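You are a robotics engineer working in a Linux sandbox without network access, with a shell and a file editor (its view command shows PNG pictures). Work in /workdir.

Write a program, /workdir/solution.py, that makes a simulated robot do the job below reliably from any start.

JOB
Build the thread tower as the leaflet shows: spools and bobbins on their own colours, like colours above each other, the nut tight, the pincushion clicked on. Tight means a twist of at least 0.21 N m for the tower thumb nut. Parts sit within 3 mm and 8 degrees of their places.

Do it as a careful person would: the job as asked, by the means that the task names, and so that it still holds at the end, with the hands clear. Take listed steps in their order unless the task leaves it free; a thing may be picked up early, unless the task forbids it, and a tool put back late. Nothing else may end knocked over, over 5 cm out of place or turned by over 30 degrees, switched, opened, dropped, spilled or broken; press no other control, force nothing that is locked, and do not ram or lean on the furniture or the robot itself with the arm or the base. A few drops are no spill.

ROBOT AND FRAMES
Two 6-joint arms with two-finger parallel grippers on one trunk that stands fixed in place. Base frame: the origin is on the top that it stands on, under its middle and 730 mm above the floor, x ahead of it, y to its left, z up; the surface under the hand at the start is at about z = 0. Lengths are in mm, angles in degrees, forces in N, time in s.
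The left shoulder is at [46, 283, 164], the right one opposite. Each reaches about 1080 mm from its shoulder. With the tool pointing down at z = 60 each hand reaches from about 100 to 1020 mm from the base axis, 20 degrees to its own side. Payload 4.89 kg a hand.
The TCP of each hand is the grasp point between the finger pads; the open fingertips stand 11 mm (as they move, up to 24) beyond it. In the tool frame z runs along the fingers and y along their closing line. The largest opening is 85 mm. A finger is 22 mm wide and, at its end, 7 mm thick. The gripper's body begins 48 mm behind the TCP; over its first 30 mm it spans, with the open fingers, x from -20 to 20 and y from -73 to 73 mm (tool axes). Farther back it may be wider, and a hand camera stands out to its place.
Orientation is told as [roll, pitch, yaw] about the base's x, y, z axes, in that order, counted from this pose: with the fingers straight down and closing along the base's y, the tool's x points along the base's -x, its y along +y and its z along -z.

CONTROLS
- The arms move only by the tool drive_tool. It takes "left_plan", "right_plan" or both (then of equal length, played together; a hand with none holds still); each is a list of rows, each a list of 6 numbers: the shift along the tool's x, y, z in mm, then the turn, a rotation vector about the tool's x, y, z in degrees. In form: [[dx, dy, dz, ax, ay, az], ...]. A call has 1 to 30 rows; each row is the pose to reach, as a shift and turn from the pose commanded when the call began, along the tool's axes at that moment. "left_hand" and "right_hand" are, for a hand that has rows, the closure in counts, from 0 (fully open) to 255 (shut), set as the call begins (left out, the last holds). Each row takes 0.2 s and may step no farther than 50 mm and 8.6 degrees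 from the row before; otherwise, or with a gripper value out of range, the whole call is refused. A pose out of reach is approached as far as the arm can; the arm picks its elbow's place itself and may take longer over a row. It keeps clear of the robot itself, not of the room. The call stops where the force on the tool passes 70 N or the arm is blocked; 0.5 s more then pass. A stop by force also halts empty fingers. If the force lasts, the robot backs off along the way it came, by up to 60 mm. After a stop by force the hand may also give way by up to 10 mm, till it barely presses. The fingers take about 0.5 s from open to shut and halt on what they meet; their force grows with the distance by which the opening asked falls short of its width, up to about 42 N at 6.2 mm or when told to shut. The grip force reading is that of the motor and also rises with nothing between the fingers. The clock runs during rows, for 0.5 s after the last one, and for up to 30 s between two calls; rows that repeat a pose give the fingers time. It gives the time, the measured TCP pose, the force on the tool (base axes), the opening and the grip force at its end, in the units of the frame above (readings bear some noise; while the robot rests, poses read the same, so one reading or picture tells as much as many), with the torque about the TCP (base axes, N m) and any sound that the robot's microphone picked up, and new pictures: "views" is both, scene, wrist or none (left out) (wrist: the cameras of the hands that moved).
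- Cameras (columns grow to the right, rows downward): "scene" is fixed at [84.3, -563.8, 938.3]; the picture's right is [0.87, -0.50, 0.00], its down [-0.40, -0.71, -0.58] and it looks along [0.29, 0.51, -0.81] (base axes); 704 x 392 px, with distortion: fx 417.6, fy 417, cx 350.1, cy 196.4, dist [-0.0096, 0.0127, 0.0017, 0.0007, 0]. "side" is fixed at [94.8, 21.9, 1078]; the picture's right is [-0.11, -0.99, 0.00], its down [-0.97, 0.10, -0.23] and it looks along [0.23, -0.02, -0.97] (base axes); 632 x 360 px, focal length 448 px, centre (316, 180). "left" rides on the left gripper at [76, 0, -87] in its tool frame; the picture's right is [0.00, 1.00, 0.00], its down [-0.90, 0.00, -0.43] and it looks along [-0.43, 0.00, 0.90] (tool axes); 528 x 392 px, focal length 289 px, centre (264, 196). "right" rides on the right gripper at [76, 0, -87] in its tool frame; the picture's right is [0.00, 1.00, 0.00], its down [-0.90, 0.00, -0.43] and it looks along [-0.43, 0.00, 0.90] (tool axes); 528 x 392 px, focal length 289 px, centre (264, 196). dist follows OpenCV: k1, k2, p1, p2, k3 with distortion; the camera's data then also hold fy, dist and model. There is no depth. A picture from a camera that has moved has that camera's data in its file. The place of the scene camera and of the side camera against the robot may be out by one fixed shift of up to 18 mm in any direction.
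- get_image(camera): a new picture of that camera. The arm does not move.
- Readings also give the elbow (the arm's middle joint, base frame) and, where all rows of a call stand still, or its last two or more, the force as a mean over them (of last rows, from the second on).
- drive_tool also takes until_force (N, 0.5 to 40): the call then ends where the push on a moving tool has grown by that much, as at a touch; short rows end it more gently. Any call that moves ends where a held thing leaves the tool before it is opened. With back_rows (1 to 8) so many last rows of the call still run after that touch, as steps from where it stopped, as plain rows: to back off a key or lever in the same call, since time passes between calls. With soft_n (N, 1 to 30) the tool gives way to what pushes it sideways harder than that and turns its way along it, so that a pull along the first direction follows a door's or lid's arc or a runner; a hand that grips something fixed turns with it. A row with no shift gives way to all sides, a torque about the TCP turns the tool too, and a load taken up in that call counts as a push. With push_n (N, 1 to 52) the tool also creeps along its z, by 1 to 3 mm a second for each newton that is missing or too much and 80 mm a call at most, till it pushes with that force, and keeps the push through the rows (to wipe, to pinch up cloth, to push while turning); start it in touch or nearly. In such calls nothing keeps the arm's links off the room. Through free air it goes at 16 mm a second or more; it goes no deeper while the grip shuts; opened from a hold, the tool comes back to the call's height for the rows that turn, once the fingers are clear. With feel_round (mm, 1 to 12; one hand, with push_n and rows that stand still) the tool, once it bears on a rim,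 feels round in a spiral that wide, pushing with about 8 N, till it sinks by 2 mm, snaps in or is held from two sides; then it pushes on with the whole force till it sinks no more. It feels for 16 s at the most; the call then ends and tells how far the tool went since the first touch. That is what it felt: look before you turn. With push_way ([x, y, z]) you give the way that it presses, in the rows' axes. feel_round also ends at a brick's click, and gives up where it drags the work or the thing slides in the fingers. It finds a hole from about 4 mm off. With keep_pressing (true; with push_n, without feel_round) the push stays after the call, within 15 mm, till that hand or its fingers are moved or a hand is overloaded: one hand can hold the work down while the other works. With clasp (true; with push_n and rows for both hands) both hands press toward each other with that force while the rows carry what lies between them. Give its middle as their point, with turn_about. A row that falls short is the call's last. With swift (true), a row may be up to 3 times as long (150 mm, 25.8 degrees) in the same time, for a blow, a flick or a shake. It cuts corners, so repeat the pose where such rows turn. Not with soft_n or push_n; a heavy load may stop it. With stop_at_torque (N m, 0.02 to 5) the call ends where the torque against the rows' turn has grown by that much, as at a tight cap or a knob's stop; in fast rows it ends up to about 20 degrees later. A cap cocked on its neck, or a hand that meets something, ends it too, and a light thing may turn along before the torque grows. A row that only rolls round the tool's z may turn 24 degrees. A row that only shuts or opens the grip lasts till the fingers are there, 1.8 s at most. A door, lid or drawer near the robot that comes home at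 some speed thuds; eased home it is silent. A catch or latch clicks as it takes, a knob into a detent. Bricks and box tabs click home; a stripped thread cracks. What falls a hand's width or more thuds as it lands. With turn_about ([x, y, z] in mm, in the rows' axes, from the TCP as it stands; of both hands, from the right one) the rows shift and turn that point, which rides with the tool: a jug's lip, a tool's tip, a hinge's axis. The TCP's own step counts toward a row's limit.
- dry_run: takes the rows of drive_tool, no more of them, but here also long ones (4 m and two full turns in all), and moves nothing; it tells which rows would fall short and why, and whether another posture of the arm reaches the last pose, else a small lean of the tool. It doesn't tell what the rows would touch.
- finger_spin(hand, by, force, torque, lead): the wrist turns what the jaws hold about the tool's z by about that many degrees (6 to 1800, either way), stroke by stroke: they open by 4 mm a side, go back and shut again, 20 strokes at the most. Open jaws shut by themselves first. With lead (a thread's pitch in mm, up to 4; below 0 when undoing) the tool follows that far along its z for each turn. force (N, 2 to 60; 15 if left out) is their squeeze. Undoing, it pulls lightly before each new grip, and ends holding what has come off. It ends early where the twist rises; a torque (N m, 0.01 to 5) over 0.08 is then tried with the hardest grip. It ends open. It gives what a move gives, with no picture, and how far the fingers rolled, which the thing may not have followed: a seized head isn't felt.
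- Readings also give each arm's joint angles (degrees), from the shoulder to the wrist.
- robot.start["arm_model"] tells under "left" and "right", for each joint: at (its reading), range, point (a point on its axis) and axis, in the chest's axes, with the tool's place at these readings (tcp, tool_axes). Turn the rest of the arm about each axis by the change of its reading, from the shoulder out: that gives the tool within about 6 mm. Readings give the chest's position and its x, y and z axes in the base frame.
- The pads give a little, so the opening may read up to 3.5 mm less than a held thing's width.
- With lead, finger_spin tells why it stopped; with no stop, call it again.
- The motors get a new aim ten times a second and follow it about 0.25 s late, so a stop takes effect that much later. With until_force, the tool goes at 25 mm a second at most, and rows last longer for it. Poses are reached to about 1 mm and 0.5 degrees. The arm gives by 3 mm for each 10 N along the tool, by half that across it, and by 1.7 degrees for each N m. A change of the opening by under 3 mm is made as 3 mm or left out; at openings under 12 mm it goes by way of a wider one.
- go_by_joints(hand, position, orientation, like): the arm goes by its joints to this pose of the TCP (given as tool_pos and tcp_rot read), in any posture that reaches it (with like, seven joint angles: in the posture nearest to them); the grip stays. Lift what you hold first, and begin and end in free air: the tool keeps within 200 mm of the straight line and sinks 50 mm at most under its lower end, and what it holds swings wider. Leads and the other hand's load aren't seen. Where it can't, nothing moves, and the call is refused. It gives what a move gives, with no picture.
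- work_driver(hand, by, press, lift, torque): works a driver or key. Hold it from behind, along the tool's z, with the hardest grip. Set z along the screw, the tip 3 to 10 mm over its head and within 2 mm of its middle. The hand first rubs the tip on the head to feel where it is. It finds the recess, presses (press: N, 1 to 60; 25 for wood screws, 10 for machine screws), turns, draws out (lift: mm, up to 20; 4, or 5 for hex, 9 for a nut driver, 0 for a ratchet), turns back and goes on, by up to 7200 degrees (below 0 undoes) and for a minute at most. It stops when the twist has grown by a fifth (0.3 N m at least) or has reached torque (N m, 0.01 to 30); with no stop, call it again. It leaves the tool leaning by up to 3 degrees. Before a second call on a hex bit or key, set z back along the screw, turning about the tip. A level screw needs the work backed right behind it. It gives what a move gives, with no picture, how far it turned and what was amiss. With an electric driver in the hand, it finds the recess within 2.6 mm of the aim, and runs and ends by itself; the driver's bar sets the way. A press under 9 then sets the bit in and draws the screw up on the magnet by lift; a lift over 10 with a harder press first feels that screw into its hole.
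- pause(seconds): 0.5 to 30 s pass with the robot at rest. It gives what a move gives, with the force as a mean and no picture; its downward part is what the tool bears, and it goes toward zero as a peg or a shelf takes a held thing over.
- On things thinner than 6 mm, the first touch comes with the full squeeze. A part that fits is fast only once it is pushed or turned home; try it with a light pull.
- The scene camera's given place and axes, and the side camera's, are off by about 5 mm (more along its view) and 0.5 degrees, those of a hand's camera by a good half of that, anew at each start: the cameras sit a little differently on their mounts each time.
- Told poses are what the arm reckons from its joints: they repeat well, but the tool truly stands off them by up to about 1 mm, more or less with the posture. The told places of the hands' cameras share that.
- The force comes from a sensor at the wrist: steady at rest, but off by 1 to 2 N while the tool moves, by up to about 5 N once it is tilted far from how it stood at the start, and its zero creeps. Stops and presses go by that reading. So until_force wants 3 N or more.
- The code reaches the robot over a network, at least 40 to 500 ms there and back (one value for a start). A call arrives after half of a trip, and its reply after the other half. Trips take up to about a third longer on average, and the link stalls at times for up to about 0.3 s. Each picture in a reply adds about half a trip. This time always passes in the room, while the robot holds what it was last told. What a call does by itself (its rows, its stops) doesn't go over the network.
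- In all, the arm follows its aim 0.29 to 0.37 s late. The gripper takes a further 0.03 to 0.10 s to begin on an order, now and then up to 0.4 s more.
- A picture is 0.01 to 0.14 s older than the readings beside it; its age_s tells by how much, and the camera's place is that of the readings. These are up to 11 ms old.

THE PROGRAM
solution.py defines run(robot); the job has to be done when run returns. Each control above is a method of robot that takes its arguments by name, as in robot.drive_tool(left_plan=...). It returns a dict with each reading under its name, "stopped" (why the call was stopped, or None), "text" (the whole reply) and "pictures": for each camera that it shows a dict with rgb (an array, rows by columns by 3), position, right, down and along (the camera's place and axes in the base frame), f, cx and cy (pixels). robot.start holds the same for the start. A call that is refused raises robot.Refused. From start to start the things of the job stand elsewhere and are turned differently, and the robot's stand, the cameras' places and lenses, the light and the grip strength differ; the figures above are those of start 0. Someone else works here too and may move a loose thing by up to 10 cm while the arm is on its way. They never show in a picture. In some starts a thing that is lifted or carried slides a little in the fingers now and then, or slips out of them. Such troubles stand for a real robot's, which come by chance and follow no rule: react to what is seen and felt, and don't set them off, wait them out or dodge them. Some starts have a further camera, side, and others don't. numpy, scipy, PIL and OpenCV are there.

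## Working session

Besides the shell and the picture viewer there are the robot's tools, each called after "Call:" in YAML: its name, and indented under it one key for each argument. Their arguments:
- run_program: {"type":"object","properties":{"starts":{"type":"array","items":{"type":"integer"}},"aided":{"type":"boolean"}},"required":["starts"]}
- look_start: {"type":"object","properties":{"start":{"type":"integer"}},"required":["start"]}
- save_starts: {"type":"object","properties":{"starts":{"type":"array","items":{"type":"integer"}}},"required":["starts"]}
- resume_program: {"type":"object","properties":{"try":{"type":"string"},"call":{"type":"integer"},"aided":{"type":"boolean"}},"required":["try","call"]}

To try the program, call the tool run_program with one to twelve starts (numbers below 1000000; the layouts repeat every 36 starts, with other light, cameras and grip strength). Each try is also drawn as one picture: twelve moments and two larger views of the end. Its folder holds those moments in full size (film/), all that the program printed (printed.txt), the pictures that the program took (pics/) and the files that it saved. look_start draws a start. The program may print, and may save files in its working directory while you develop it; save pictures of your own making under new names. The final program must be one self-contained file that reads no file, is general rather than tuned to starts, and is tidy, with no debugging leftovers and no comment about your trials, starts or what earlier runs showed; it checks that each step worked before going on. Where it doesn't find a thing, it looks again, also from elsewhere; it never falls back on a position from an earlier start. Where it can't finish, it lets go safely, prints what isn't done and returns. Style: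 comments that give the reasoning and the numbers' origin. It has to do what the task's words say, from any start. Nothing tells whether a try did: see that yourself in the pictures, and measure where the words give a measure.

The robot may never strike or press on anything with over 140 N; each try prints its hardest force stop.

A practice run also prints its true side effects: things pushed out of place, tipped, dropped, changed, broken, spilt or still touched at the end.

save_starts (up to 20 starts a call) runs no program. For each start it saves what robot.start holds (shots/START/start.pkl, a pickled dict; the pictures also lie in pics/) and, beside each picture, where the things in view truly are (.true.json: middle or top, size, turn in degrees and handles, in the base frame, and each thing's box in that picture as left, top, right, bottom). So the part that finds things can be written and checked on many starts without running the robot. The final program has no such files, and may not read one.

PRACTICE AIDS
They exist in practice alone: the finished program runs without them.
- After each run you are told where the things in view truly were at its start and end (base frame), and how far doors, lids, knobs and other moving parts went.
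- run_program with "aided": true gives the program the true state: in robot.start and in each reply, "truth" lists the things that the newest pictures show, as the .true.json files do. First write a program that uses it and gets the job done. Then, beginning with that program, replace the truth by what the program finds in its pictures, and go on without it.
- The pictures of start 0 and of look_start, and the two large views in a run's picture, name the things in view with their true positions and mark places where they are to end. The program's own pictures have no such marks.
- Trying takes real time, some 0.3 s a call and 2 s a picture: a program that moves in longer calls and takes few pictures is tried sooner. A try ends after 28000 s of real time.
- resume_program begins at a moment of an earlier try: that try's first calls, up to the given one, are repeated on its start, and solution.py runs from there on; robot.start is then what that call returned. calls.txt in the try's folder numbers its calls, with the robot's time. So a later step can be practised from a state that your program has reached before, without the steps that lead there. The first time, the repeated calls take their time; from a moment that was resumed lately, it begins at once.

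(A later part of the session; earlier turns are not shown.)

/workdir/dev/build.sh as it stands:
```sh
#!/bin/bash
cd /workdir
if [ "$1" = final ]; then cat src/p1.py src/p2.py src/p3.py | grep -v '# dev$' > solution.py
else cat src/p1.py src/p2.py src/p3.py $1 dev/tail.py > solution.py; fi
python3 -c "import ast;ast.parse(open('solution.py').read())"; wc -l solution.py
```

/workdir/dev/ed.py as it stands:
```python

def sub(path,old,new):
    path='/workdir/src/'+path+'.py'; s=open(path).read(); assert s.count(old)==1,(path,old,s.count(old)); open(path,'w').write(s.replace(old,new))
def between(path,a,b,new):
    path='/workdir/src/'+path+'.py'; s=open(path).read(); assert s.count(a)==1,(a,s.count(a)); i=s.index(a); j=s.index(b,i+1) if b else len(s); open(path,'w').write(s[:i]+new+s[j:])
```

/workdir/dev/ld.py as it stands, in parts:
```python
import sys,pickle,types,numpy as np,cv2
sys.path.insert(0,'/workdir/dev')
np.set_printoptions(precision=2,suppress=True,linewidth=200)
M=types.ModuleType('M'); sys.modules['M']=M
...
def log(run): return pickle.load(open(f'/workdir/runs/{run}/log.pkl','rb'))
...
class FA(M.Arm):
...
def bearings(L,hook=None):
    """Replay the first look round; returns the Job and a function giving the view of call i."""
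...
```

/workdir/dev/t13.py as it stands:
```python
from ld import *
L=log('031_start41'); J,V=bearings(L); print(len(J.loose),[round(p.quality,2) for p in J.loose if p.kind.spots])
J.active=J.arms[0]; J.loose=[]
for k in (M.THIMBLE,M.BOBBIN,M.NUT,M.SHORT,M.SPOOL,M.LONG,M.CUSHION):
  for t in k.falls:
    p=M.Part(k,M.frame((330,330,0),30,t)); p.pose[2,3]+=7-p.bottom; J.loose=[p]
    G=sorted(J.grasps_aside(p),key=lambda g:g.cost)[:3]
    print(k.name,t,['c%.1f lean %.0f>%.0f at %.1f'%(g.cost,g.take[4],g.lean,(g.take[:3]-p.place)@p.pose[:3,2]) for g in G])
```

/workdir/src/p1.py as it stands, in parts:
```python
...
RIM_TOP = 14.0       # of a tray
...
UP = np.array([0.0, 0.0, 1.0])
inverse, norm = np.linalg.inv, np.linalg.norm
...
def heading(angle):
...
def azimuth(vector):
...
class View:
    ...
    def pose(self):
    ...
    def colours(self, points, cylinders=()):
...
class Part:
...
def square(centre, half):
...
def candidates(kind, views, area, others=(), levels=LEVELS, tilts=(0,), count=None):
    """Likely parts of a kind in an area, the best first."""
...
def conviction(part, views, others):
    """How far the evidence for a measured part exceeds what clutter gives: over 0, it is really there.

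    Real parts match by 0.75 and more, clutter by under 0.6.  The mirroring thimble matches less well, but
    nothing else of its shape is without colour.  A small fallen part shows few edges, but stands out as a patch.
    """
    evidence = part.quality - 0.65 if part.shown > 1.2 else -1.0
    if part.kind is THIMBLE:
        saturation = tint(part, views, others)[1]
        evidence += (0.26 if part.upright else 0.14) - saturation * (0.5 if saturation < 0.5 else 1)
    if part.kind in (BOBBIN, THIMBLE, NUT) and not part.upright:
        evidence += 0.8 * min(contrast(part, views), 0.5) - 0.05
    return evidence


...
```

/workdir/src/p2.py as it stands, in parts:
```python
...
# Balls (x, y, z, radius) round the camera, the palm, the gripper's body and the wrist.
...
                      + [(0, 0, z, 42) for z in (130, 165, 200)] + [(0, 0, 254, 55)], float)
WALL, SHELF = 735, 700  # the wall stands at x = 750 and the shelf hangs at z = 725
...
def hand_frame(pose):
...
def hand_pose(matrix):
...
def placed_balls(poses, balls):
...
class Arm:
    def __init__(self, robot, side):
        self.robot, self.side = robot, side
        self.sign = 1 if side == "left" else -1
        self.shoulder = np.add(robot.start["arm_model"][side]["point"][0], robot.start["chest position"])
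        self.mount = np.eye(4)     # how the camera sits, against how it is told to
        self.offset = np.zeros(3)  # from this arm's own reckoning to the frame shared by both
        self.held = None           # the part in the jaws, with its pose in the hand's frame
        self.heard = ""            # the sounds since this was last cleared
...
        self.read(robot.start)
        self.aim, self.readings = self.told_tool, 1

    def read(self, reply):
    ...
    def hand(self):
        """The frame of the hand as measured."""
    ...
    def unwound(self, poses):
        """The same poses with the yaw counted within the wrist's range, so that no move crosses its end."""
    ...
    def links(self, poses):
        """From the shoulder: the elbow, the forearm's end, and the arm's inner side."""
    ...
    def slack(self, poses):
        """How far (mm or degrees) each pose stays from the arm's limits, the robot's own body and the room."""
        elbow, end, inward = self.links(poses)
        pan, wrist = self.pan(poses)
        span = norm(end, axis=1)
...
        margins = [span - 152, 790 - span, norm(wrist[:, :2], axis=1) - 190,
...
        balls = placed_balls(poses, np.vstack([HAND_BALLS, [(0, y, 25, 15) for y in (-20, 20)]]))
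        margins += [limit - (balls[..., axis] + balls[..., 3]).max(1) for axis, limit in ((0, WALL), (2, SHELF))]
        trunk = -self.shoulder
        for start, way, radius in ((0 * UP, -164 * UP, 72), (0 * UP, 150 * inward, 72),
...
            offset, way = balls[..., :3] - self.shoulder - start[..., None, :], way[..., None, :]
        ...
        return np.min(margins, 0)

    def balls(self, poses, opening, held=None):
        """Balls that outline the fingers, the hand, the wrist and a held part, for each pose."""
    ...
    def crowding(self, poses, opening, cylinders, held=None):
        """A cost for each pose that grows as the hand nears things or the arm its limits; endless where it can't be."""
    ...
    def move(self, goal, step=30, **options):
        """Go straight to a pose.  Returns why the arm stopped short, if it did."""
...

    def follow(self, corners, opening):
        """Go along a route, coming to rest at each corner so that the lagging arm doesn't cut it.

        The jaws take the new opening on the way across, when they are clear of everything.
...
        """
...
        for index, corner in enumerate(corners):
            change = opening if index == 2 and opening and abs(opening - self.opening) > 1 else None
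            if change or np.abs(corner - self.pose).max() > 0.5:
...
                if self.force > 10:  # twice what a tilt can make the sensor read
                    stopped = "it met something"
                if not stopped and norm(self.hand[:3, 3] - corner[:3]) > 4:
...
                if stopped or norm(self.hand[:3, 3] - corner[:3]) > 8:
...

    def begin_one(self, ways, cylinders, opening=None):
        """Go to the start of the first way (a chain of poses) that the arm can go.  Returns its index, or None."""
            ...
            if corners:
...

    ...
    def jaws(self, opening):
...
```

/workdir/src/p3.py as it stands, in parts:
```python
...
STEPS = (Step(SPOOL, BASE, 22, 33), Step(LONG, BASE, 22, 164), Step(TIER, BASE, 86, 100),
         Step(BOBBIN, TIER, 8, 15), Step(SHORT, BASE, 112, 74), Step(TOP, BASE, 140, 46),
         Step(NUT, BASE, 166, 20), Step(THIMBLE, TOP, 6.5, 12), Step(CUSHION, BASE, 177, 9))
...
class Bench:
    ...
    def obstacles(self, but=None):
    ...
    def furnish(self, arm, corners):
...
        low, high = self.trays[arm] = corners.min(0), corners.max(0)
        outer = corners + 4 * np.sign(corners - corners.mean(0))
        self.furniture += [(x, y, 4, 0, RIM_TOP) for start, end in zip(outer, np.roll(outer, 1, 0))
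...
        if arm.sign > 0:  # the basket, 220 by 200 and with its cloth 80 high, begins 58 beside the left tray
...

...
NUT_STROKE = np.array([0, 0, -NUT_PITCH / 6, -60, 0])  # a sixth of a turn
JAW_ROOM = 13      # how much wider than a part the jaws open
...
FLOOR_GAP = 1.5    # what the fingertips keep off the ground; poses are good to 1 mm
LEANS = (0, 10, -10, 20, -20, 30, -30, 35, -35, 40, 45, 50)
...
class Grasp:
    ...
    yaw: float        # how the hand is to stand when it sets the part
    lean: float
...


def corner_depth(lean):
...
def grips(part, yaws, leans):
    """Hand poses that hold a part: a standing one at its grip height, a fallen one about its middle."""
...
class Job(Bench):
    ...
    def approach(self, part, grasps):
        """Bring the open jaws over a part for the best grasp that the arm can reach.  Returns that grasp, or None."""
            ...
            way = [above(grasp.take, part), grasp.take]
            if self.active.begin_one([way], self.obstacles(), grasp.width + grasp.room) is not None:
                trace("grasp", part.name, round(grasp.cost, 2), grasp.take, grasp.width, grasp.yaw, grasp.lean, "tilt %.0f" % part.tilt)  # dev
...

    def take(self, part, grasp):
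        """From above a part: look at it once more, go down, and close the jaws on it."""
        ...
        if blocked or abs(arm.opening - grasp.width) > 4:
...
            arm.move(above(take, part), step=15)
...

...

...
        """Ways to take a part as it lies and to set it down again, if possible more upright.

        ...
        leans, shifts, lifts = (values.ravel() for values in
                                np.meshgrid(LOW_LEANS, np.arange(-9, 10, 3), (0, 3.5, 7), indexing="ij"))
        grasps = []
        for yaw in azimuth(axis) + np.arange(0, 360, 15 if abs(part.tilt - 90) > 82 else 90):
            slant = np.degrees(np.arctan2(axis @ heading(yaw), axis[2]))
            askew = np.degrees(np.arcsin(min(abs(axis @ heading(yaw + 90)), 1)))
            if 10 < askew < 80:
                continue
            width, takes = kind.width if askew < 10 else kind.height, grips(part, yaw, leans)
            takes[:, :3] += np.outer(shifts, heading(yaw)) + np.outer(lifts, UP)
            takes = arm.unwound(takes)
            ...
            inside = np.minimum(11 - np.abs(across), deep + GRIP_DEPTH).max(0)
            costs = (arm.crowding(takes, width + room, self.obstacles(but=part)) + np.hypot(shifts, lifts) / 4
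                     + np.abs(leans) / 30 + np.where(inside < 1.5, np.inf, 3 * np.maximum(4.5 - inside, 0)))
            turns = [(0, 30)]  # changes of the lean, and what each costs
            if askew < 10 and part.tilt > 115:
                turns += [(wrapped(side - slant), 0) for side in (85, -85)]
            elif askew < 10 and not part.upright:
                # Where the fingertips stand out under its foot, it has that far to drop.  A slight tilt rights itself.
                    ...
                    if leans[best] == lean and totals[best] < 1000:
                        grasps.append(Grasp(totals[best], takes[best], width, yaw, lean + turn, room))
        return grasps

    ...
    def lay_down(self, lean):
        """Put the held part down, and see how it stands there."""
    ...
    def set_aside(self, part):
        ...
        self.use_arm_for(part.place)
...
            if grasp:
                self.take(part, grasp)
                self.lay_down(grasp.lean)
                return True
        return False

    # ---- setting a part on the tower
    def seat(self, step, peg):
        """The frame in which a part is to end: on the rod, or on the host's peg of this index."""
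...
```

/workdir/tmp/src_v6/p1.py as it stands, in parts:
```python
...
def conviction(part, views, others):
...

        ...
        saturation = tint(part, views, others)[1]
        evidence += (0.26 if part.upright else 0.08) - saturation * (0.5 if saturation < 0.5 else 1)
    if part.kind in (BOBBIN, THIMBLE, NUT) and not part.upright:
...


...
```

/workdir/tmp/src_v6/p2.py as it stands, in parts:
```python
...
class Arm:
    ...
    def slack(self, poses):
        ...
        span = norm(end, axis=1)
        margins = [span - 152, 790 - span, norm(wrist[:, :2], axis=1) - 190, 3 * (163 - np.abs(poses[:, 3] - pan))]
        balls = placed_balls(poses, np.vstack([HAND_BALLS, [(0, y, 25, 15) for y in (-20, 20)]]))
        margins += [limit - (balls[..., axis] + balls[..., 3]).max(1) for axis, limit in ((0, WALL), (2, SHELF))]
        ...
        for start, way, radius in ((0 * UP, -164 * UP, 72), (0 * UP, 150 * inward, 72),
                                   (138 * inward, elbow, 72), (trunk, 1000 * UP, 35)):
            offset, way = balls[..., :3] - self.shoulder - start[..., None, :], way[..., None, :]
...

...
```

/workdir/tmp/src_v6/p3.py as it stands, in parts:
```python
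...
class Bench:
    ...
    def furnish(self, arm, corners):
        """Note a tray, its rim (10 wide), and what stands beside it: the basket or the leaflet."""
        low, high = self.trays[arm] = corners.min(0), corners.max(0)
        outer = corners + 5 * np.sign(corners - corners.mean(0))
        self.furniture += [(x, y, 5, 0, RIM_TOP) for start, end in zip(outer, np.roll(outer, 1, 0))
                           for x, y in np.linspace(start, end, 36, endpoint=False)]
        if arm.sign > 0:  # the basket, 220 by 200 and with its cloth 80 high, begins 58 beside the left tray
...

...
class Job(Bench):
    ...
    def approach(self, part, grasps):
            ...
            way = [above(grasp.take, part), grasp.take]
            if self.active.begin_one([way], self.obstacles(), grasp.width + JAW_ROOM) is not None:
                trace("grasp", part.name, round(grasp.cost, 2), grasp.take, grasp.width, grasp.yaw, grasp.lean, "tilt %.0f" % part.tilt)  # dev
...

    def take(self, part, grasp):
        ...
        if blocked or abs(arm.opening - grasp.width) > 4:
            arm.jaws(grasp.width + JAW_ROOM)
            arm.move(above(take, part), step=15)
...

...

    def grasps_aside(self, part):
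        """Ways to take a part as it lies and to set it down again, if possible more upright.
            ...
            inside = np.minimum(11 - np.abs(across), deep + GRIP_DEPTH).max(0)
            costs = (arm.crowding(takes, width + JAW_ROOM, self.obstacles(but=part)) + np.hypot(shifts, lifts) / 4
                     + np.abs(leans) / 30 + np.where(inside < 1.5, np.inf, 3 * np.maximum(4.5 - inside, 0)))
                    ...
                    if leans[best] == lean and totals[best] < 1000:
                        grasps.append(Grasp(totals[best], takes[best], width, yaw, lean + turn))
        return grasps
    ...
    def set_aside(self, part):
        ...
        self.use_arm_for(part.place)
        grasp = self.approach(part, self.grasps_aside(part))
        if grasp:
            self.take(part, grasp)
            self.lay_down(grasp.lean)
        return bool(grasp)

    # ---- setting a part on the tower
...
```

```bash
cd /workdir && cat > dev/t14.py <<'E'
# which poses of earlier runs had what sideways tilt / forearm margin
from ld import *
import glob
for r in sorted(glob.glob('/workdir/runs/031_*'))+sorted(glob.glob('/workdir/runs/037_*')):
    L=log(r.split('/')[-1]); out=[]
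    for s in ('left','right'):
        a=FA(s,L[0][2]); P=[];I=[];J=[]
        for i,(n,k,o) in enumerate(L):
            if n=='drive_tool' and isinstance(o,dict) and s+'_plan' in k:
                a.read(o); P.append(a.unwound(M.hand_pose(a.hand))); I.append(i); J.append(o[s+'_joint angles'])
        P=np.array(P); J=np.array(J); elbow,end,inward=a.links(P)
        b=M.placed_balls(P,M.HAND_BALLS)
        off=b[...,:3]-a.shoulder-elbow[:,None]; way=(end-elbow)[:,None]
        sh=np.clip((off*way).sum(2)/(way*way).sum(-1),0,1)
        m=(M.norm(off-sh[...,None]*way,axis=2)-b[...,3]).min(1)
        k=np.argsort(m)[0]
        out.append('%s min fore %.0f at #%d w2 %.0f..%.0f w1 %.0f..%.0f elbow %.0f'%(s,m[k],I[k],J[:,5].min(),J[:,5].max(),J[:,4].min(),J[:,4].max(),J[:,3].max()))
        if '037_start53' in r and s=='right': print([(i,round(x)) for i,x in zip(I,m) if i in (940,941,1565,1566,2137,2138,706)])
    print(r[-11:],*out,sep=' | ')
E
cd dev && python3 t14.py
```

```text
031_start36 | left min fore 106 at #229 w2 66..125 w1 73..147 elbow 155 | right min fore 112 at #35 w2 60..98 w1 81..140 elbow 158
031_start37 | left min fore 112 at #303 w2 62..94 w1 79..143 elbow 157 | right min fore 106 at #191 w2 61..120 w1 74..153 elbow 157
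031_start38 | left min fore 96 at #246 w2 60..118 w1 80..181 elbow 154 | right min fore 90 at #187 w2 71..120 w1 83..153 elbow 158
031_start39 | left min fore 74 at #370 w2 60..122 w1 58..166 elbow 159 | right min fore 94 at #263 w2 71..120 w1 67..145 elbow 156
031_start40 | left min fore 112 at #166 w2 61..119 w1 74..168 elbow 158 | right min fore 92 at #206 w2 71..120 w1 83..153 elbow 158
031_start41 | left min fore 111 at #164 w2 72..121 w1 68..164 elbow 158 | right min fore 89 at #188 w2 70..120 w1 76..141 elbow 156
031_start42 | left min fore 111 at #163 w2 62..120 w1 71..159 elbow 158 | right min fore 90 at #172 w2 70..120 w1 79..142 elbow 158
031_start45 | left min fore 112 at #77 w2 61..101 w1 84..173 elbow 157 | right min fore 99 at #189 w2 71..120 w1 72..153 elbow 156
037_start48 | left min fore 77 at #580 w2 70..120 w1 55..180 elbow 158 | right min fore 104 at #480 w2 72..119 w1 73..163 elbow 158
037_start50 | left min fore 108 at #600 w2 54..121 w1 74..185 elbow 159 | right min fore 35 at #841 w2 49..162 w1 75..152 elbow 159
037_start51 | left min fore 79 at #261 w2 46..140 w1 59..189 elbow 156 | right min fore 82 at #1064 w2 41..126 w1 72..172 elbow 158
[(706, 112), (940, 63), (941, 63), (1565, 63), (1566, 65), (2137, 62), (2138, 64)]
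037_start53 | left min fore 94 at #573 w2 50..114 w1 68..180 elbow 157 | right min fore 48 at #483 w2 53..164 w1 73..243 elbow 159
```

```bash
cd /workdir && cat > tmp/e.py <<'E'
import sys; sys.path.insert(0,'/workdir/dev')
from ed import *
sub('p2','''HAND_BALLS = np.array([(-80, 0, 109, 32)] + [(0, y, 80, 20) for y in (-44, -22, 0, 22, 44)]
''','''HAND_BALLS = np.array([(-80, 0, 109, 32)] + [(0, y, 80, 20) for y in (-44, -22, 0, 22, 44)] + [(26, 0, 103, 27)]
''')
sub('p2','''        margins = [span - 152, 790 - span, norm(wrist[:, :2], axis=1) - 190, 3 * (163 - np.abs(poses[:, 3] - pan))]
''','''        # Leaning far out of the arm's plane, the hand lines up with the elbow's axis and folds under the forearm.
        sideways = np.degrees(np.arcsin(np.abs((hand_frame(poses)[:, :3, 2] * inward).sum(1))))
        margins = [span - 152, 790 - span, norm(wrist[:, :2], axis=1) - 190,
                   3 * (163 - np.abs(poses[:, 3] - pan)), 3 * (52 - sideways)]
''')
sub('p2','''                                   (138 * inward, elbow, 72), (trunk, 1000 * UP, 35)):''','''                                   (138 * inward, elbow, 72), (elbow, end - elbow, 65), (trunk, 1000 * UP, 35)):''')
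sub('p2','''        self.heard = ""            # the sounds since this was last cleared
''','''        self.heard = ""            # the sounds since this was last cleared
        self.hold_ups = 0          # routes in a row that it could not finish
''')
between('p2','''    def follow(self''','''    def begin_one''','''    def follow(self, corners, opening):
        """Go along a route, coming to rest at each corner so that the lagging arm doesn't cut it.

        The jaws take the new opening on the way across, when they are clear of everything.
        After a hold-up the arm creeps, and stops at the first touch.
        """
        care = {"step": 5, "until_force": 12} if self.hold_ups else {}
        for index, corner in enumerate(corners):
            change = opening if index == 2 and opening and abs(opening - self.opening) > 1 else None
            if change or np.abs(corner - self.pose).max() > 0.5:
                stopped = self.move(corner, opening=change, **care)
                if self.force > 10:  # twice what a tilt can make the sensor read
                    stopped = "it met something"
                if not stopped and norm(self.hand[:3, 3] - corner[:3]) > 4:
                    stopped = self.move(corner, **care)
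                if stopped or norm(self.hand[:3, 3] - corner[:3]) > 8:
                    self.hold_ups += 1
                    verdict = Trouble if self.hold_ups < 3 else GiveUp
                    raise verdict(f"the {self.side} arm was held up: {stopped or 'out of reach'}")
        self.hold_ups = 0

''')
sub('p1','''(0.26 if part.upright else 0.08)''','''(0.26 if part.upright else 0.14)''')
sub('p3','''        """Note a tray, its rim (10 wide), and what stands beside it: the basket or the leaflet."""''','''        """Note a tray, its rim (8 wide), and what stands beside it: the basket or the leaflet."""''')
sub('p3','''corners + 5 * np.sign''','''corners + 4 * np.sign''')
sub('p3','''[(x, y, 5, 0, RIM_TOP) for start, end in zip(outer, np.roll(outer, 1, 0))
                           for x, y in np.linspace(start, end, 36, endpoint=False)]''','''[(x, y, 4, 0, RIM_TOP) for start, end in zip(outer, np.roll(outer, 1, 0))
                           for x, y in np.linspace(start, end, 44, endpoint=False)]''')
sub('p3','''JAW_ROOM = 13      # how much wider than a part the jaws open
''','''JAW_ROOM = 13      # how much wider than a part the jaws open
TIGHT_ROOM = 7     # the same in a cramped place: a close look is good to 1.5 mm, and so is the arm
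''')
sub('p3','''    lean: float

''','''    lean: float
    room: float = JAW_ROOM

''')
sub('p3','''self.obstacles(), grasp.width + JAW_ROOM) is not None''','''self.obstacles(), grasp.width + grasp.room) is not None''')
sub('p3','''arm.jaws(grasp.width + JAW_ROOM)''','''arm.jaws(grasp.width + grasp.room)''')
sub('p3','''    def grasps_aside(self, part):''','''    def grasps_aside(self, part, room):''')
sub('p3','''arm.crowding(takes, width + JAW_ROOM, self.obstacles(but=part))''','''arm.crowding(takes, width + room, self.obstacles(but=part))''')
sub('p3','''width, yaw, lean + turn))''','''width, yaw, lean + turn, room))''')
sub('p3','''        grasp = self.approach(part, self.grasps_aside(part))
        if grasp:
            self.take(part, grasp)
            self.lay_down(grasp.lean)
        return bool(grasp)
''','''        for room in (JAW_ROOM, TIGHT_ROOM):
            grasp = self.approach(part, self.grasps_aside(part, room))
            if grasp:
                self.take(part, grasp)
                self.lay_down(grasp.lean)
                return True
        return False
''')
E
python3 tmp/e.py; cat > dev/t15.py <<'E'
from ld import *
import time
L=log('037_start48'); J,V=bearings(L); print(J.trays.values())
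J.tried=[]; J.loose=[]
for st in M.STEPS[:-2]:
    for k in range(st.kind.count): J.tower.append(M.Part(st.kind,J.seat(st,k if st.kind.count>1 else None),k if st.kind.count>1 else None))
views=[V(i) for i in range(590,603) if isinstance(L[i][2],dict) and L[i][2].get('pictures')][-3:]
p=M.candidates(M.THIMBLE,views,M.square(np.array([260,18.]),15),J.parts,[J.ground],(97,),2)[0]; print(p.middle,p.pose[:3,2],p.quality)
J.loose=[p]
for a in J.arms:
  J.active=a
  for room in (13,7):
    t=time.time(); G=sorted(J.grasps_aside(p,room),key=lambda g:g.cost)
    print(a.side,room,len(G),['c%.1f %s>%.0f at %.1f'%(g.cost,g.take.round(),g.lean,(g.take[:3]-p.place)@p.pose[:3,2]) for g in G[:3]],time.time()-t)
# rim profile
v=views[-1]; lo,hi=J.trays[J.arms[0]]
for y in np.arange(lo[1]-14,lo[1]+6,1.0): print(round(y-lo[1]),v.colours(np.array([[280,y,14.]])).round(), end='; ')
E
cd dev && python3 t15.py
```

```text
dict_values([(array([ 210.  , -507.18]), array([ 488.  , -229.18])), (array([210.  ,  52.82]), array([448.  , 310.82]))])
[260.    18.45   7.99] [ 0.45 -0.88 -0.12] 0.5795956456625221
left 13 0 [] 1.5279393196105957
left 7 0 [] 1.4231200218200684
right 13 0 [] 1.5704998970031738
right 7 0 [] 1.536046028137207
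-14 [[54. 71. 57.]]; -13 [[51. 67. 55.]]; -12 [[51. 66. 54.]]; -11 [[54. 69. 56.]]; -10 [[50. 65. 52.]]; -9 [[47. 60. 48.]]; -8 [[47. 57. 46.]]; -7 [[72. 65. 45.]]; -6 [[115.  92.  64.]]; -5 [[158. 122.  85.]]; -4 [[182. 136.  92.]]; -3 [[178. 133.  89.]]; -2 [[169. 126.  86.]]; -1 [[107.  81.  60.]]; 0 [[80. 64. 55.]]; 1 [[76. 71. 71.]]; 2 [[79. 75. 77.]]; 3 [[83. 78. 79.]]; 4 [[84. 79. 80.]]; 5 [[85. 81. 82.]]; 
```

```bash
cd /workdir && python3 - <<'E'
import sys; sys.path.insert(0,'/workdir/dev')
from ed import *
sub('p3','np.arange(-9, 10, 3), (0, 3.5, 7)','np.arange(-15, 16, 3), (0, 3.5, 7)')
E
sed -i '/^# rim profile/,$d' dev/t15.py; sed -i 's/J.grasps_aside(p)/J.grasps_aside(p,13)/' dev/t13.py; cd dev && python3 t15.py; python3 t13.py
```

```text
dict_values([(array([ 210.  , -507.18]), array([ 488.  , -229.18])), (array([210.  ,  52.82]), array([448.  , 310.82]))])
[260.    18.45   7.99] [ 0.45 -0.88 -0.12] 0.5795956456625221
left 13 0 [] 1.590423583984375
left 7 0 [] 1.426471471786499
right 13 0 [] 1.7438528537750244
right 7 0 [] 1.7593410015106201
20 [0.94, 0.8]
thimble 97 ['c12.5 lean 55>-42 at 3.9', 'c13.0 lean 60>-37 at 3.9', 'c14.5 lean 55>-29 at 3.9']
thimble 180 ['c3.8 lean -35>60 at 0.6', 'c3.8 lean -35>60 at 0.6', 'c3.8 lean -35>60 at 0.6']
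bobbin 90 ['c7.6 lean 55>-35 at 14.9', 'c7.9 lean 50>-40 at 14.9', 'c8.0 lean 45>-45 at 11.9']
thumb nut 90 ['c5.0 lean 45>-45 at 16.0', 'c5.2 lean 50>-40 at 16.0', 'c5.3 lean 55>-35 at 16.0']
thumb nut 180 ['c3.4 lean -35>60 at -3.6', 'c3.4 lean -35>60 at -3.6', 'c3.4 lean -35>60 at -3.6']
short column 90 ['c3.9 lean 45>-45 at 17.0', 'c4.0 lean 50>-40 at 17.0', 'c4.2 lean 55>-35 at 17.0']
spool 90 ['c3.4 lean 45>-45 at 23.0', 'c3.5 lean 50>-40 at 23.0', 'c3.6 lean 55>-35 at 23.0']
long column 90 ['c3.6 lean 45>-45 at 32.0', 'c3.8 lean 50>-40 at 32.0', 'c3.9 lean 55>-35 at 32.0']
pincushion 70 ['c1.0 lean 25>-45 at 23.5', 'c1.1 lean 30>-40 at 23.5', 'c1.2 lean 35>-35 at 23.5']
pincushion 180 ['c1.5 lean -30>65 at 23.5', 'c1.5 lean -30>65 at 23.5', 'c1.5 lean -30>65 at 23.5']
```

```bash
cd /workdir && cat >> dev/t15.py <<'E'
a=J.arms[0]; ob=np.array(J.obstacles(but=p)); ax=p.pose[:3,2]
for dy in (0,-15,-30):
 for yaw in M.azimuth(ax)+dy+np.array([0,180]):
  for sh in (6,9,12,15):
    t=M.grips(p,[yaw],0); t[:,:3]-=sh*M.heading(M.azimuth(ax)); t=a.unwound(t)
    b=a.balls(t,24)[0]; g=np.maximum(np.hypot(b[:,None,0]-ob[:,0],b[:,None,1]-ob[:,1])-b[:,None,3]-ob[:,2],b[:,None,2]-b[:,None,3]-ob[:,4])
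    i,j=np.unravel_index(g.argmin(),g.shape); print(dy,round(yaw),sh,a.slack(t),round(g.min(),1),b[i],ob[j])
E
cd dev && python3 t15.py | tail -24
```

```text
0 -63 6 [46.64] -4.4 [244.51   4.85  16.35   0.  ] [222.36 -88.18 100.     0.    22.  ]
0 -63 9 [46.64] -2.1 [243.13   7.51  16.35   0.  ] [222.36 -88.18 100.     0.    22.  ]
0 -63 12 [46.64] -2.3 [266.36  47.6    1.35   0.  ] [267.5   48.82   4.     0.    14.  ]
0 -63 15 [46.64] -1.1 [264.98  50.26   1.35   0.  ] [267.5   48.82   4.     0.    14.  ]
0 117 6 [-0.66] -4.4 [244.51   4.85  16.35   0.  ] [222.36 -88.18 100.     0.    22.  ]
0 117 9 [-0.3] -3.5 [292.51 -44.67 122.5   32.  ] [222.36 -88.18  66.    86.    94.  ]
0 117 12 [0.06] -3.5 [291.14 -42.   122.5   32.  ] [222.36 -88.18  66.    86.    94.  ]
0 117 15 [0.42] -3.5 [289.76 -39.34 122.5   32.  ] [222.36 -88.18  66.    86.    94.  ]
-15 -78 6 [46.64] -1.4 [240.04   8.79  16.35   0.  ] [222.36 -88.18 100.     0.    22.  ]
-15 -78 9 [46.64] 1.0 [238.67  11.46  16.35   0.  ] [222.36 -88.18 100.     0.    22.  ]
-15 -78 12 [46.64] 1.3 [245.11  15.82   1.35   0.  ] [ 400.    0. 2000.    0.    0.]
-15 -78 15 [46.64] -1.1 [269.36  46.56   1.35   0.  ] [267.5   48.82   4.     0.    14.  ]
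-15 102 6 [44.34] -22.1 [274.23 -54.4  122.5   32.  ] [222.36 -88.18  52.   140.   146.  ]
-15 102 9 [44.7] -21.7 [272.86 -51.73 122.5   32.  ] [222.36 -88.18  52.   140.   146.  ]
-15 102 12 [45.06] -21.2 [271.48 -49.06 122.5   32.  ] [222.36 -88.18  52.   140.   146.  ]
-15 102 15 [45.42] -20.6 [270.11 -46.39 122.5   32.  ] [222.36 -88.18  52.   140.   146.  ]
-30 -93 6 [46.64] -0.7 [256.01  -2.19 116.5   27.  ] [222.36 -88.18  66.    86.    94.  ]
-30 -93 9 [46.64] 1.3 [243.36  16.04   1.35   0.  ] [ 400.    0. 2000.    0.    0.]
-30 -93 12 [46.64] 1.3 [241.99  18.7    1.35   0.  ] [ 400.    0. 2000.    0.    0.]
-30 -93 15 [46.64] 1.2 [234.68  43.68   1.35   0.  ] [233.95  48.82   4.     0.    14.  ]
-30 87 6 [46.64] -39.4 [253.42 -56.13 122.5   32.  ] [222.36 -88.18  52.   140.   146.  ]
-30 87 9 [46.64] -38.3 [252.04 -53.46 122.5   32.  ] [222.36 -88.18  52.   140.   146.  ]
-30 87 12 [46.64] -37.1 [250.67 -50.79 122.5   32.  ] [222.36 -88.18  52.   140.   146.  ]
-30 87 15 [46.64] -35.7 [249.3  -48.12 122.5   32.  ] [222.36 -88.18  52.   140.   146.  ]
```

```bash
cd /workdir && python3 - <<'E'
import sys; sys.path.insert(0,'/workdir/dev')
from ed import *
sub('p3','''np.arange(0, 360, 15 if abs(part.tilt - 90) > 82 else 90):''','''np.arange(0, 360, 15):''')
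sub('p3','''            if 10 < askew < 80:
                continue
            width, takes = kind.width if askew < 10 else kind.height, grips(part, yaw, leans)
''','''            by_ends, askew = askew > 45, min(askew, 90 - askew)
            if askew > 20:  # up to that, the closing jaws turn it in line
                continue
            width, takes = kind.height if by_ends else kind.width, grips(part, yaw, leans)
''')
sub('p3','''                     + np.abs(leans) / 30 + np.where(''','''                     + np.abs(leans) / 30 + askew + np.where(''')
sub('p3','''            if askew < 10 and part.tilt > 115:''','''            if not by_ends and part.tilt > 115:''')
sub('p3','''            elif askew < 10 and not part.upright:''','''            elif not by_ends and not part.upright:''')
E
sed -i '/^a=J.arms\[0\]; ob=/,$d' dev/t15.py; cd dev && python3 t15.py; python3 t13.py; cd ..; dev/build.sh dev/x_slip2.py
```

```text
dict_values([(array([ 210.  , -507.18]), array([ 488.  , -229.18])), (array([210.  ,  52.82]), array([448.  , 310.82]))])
[260.    18.45   7.99] [ 0.45 -0.88 -0.12] 0.5795956456625221
left 13 10 ['c69.1 [258.  27.  17. -78.   0.]>0 at 1.3', 'c73.5 [257.  30.  15. -78. -10.]>-10 at -1.4', 'c74.1 [257.  30.  16. -78. -15.]>-15 at -1.5'] 2.9551239013671875
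left 7 8 ['c67.5 [258.  27.  17. -78.   0.]>0 at 1.3', 'c68.6 [258.  27.  18. -78.  -5.]>-5 at 1.2', 'c70.2 [258.  27.  15. -78. -10.]>-10 at 1.5'] 2.745335578918457
right 13 12 ['c69.1 [258.  27.  17. -78.   0.]>0 at 1.3', 'c73.5 [257.  30.  15. -78. -10.]>-10 at -1.4', 'c74.1 [257.  30.  16. -78. -15.]>-15 at -1.5'] 2.7541582584381104
right 7 10 ['c67.5 [258.  27.  17. -78.   0.]>0 at 1.3', 'c68.6 [258.  27.  18. -78.  -5.]>-5 at 1.2', 'c70.2 [258.  27.  15. -78. -10.]>-10 at 1.5'] 2.869840145111084
20 [0.94, 0.8]
thimble 97 ['c12.5 lean 55>-42 at 3.9', 'c13.0 lean 60>-37 at 3.9', 'c14.5 lean 55>-29 at 3.9']
thimble 180 ['c3.8 lean -35>60 at 0.6', 'c3.8 lean -35>60 at 0.6', 'c3.8 lean -35>60 at 0.6']
bobbin 90 ['c7.6 lean 55>-35 at 14.9', 'c7.9 lean 50>-40 at 14.9', 'c8.0 lean 45>-45 at 11.9']
thumb nut 90 ['c5.0 lean 45>-45 at 16.0', 'c5.2 lean 50>-40 at 16.0', 'c5.3 lean 55>-35 at 16.0']
thumb nut 180 ['c3.4 lean -35>60 at -3.6', 'c3.4 lean -35>60 at -3.6', 'c3.4 lean -35>60 at -3.6']
short column 90 ['c3.9 lean 45>-45 at 17.0', 'c4.0 lean 50>-40 at 17.0', 'c4.2 lean 55>-35 at 17.0']
spool 90 ['c3.4 lean 45>-45 at 23.0', 'c3.5 lean 50>-40 at 23.0', 'c3.6 lean 55>-35 at 23.0']
long column 90 ['c3.6 lean 45>-45 at 32.0', 'c3.8 lean 50>-40 at 32.0', 'c3.9 lean 55>-35 at 32.0']
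pincushion 70 ['c1.0 lean 25>-45 at 23.5', 'c1.1 lean 30>-40 at 23.5', 'c1.2 lean 35>-35 at 23.5']
pincushion 180 ['c1.5 lean -30>65 at 23.5', 'c1.5 lean -30>65 at 23.5', 'c1.5 lean -30>65 at 23.5']
1794 solution.py
```

```bash
cd /workdir && dev/build.sh
```

```text
1777 solution.py
```

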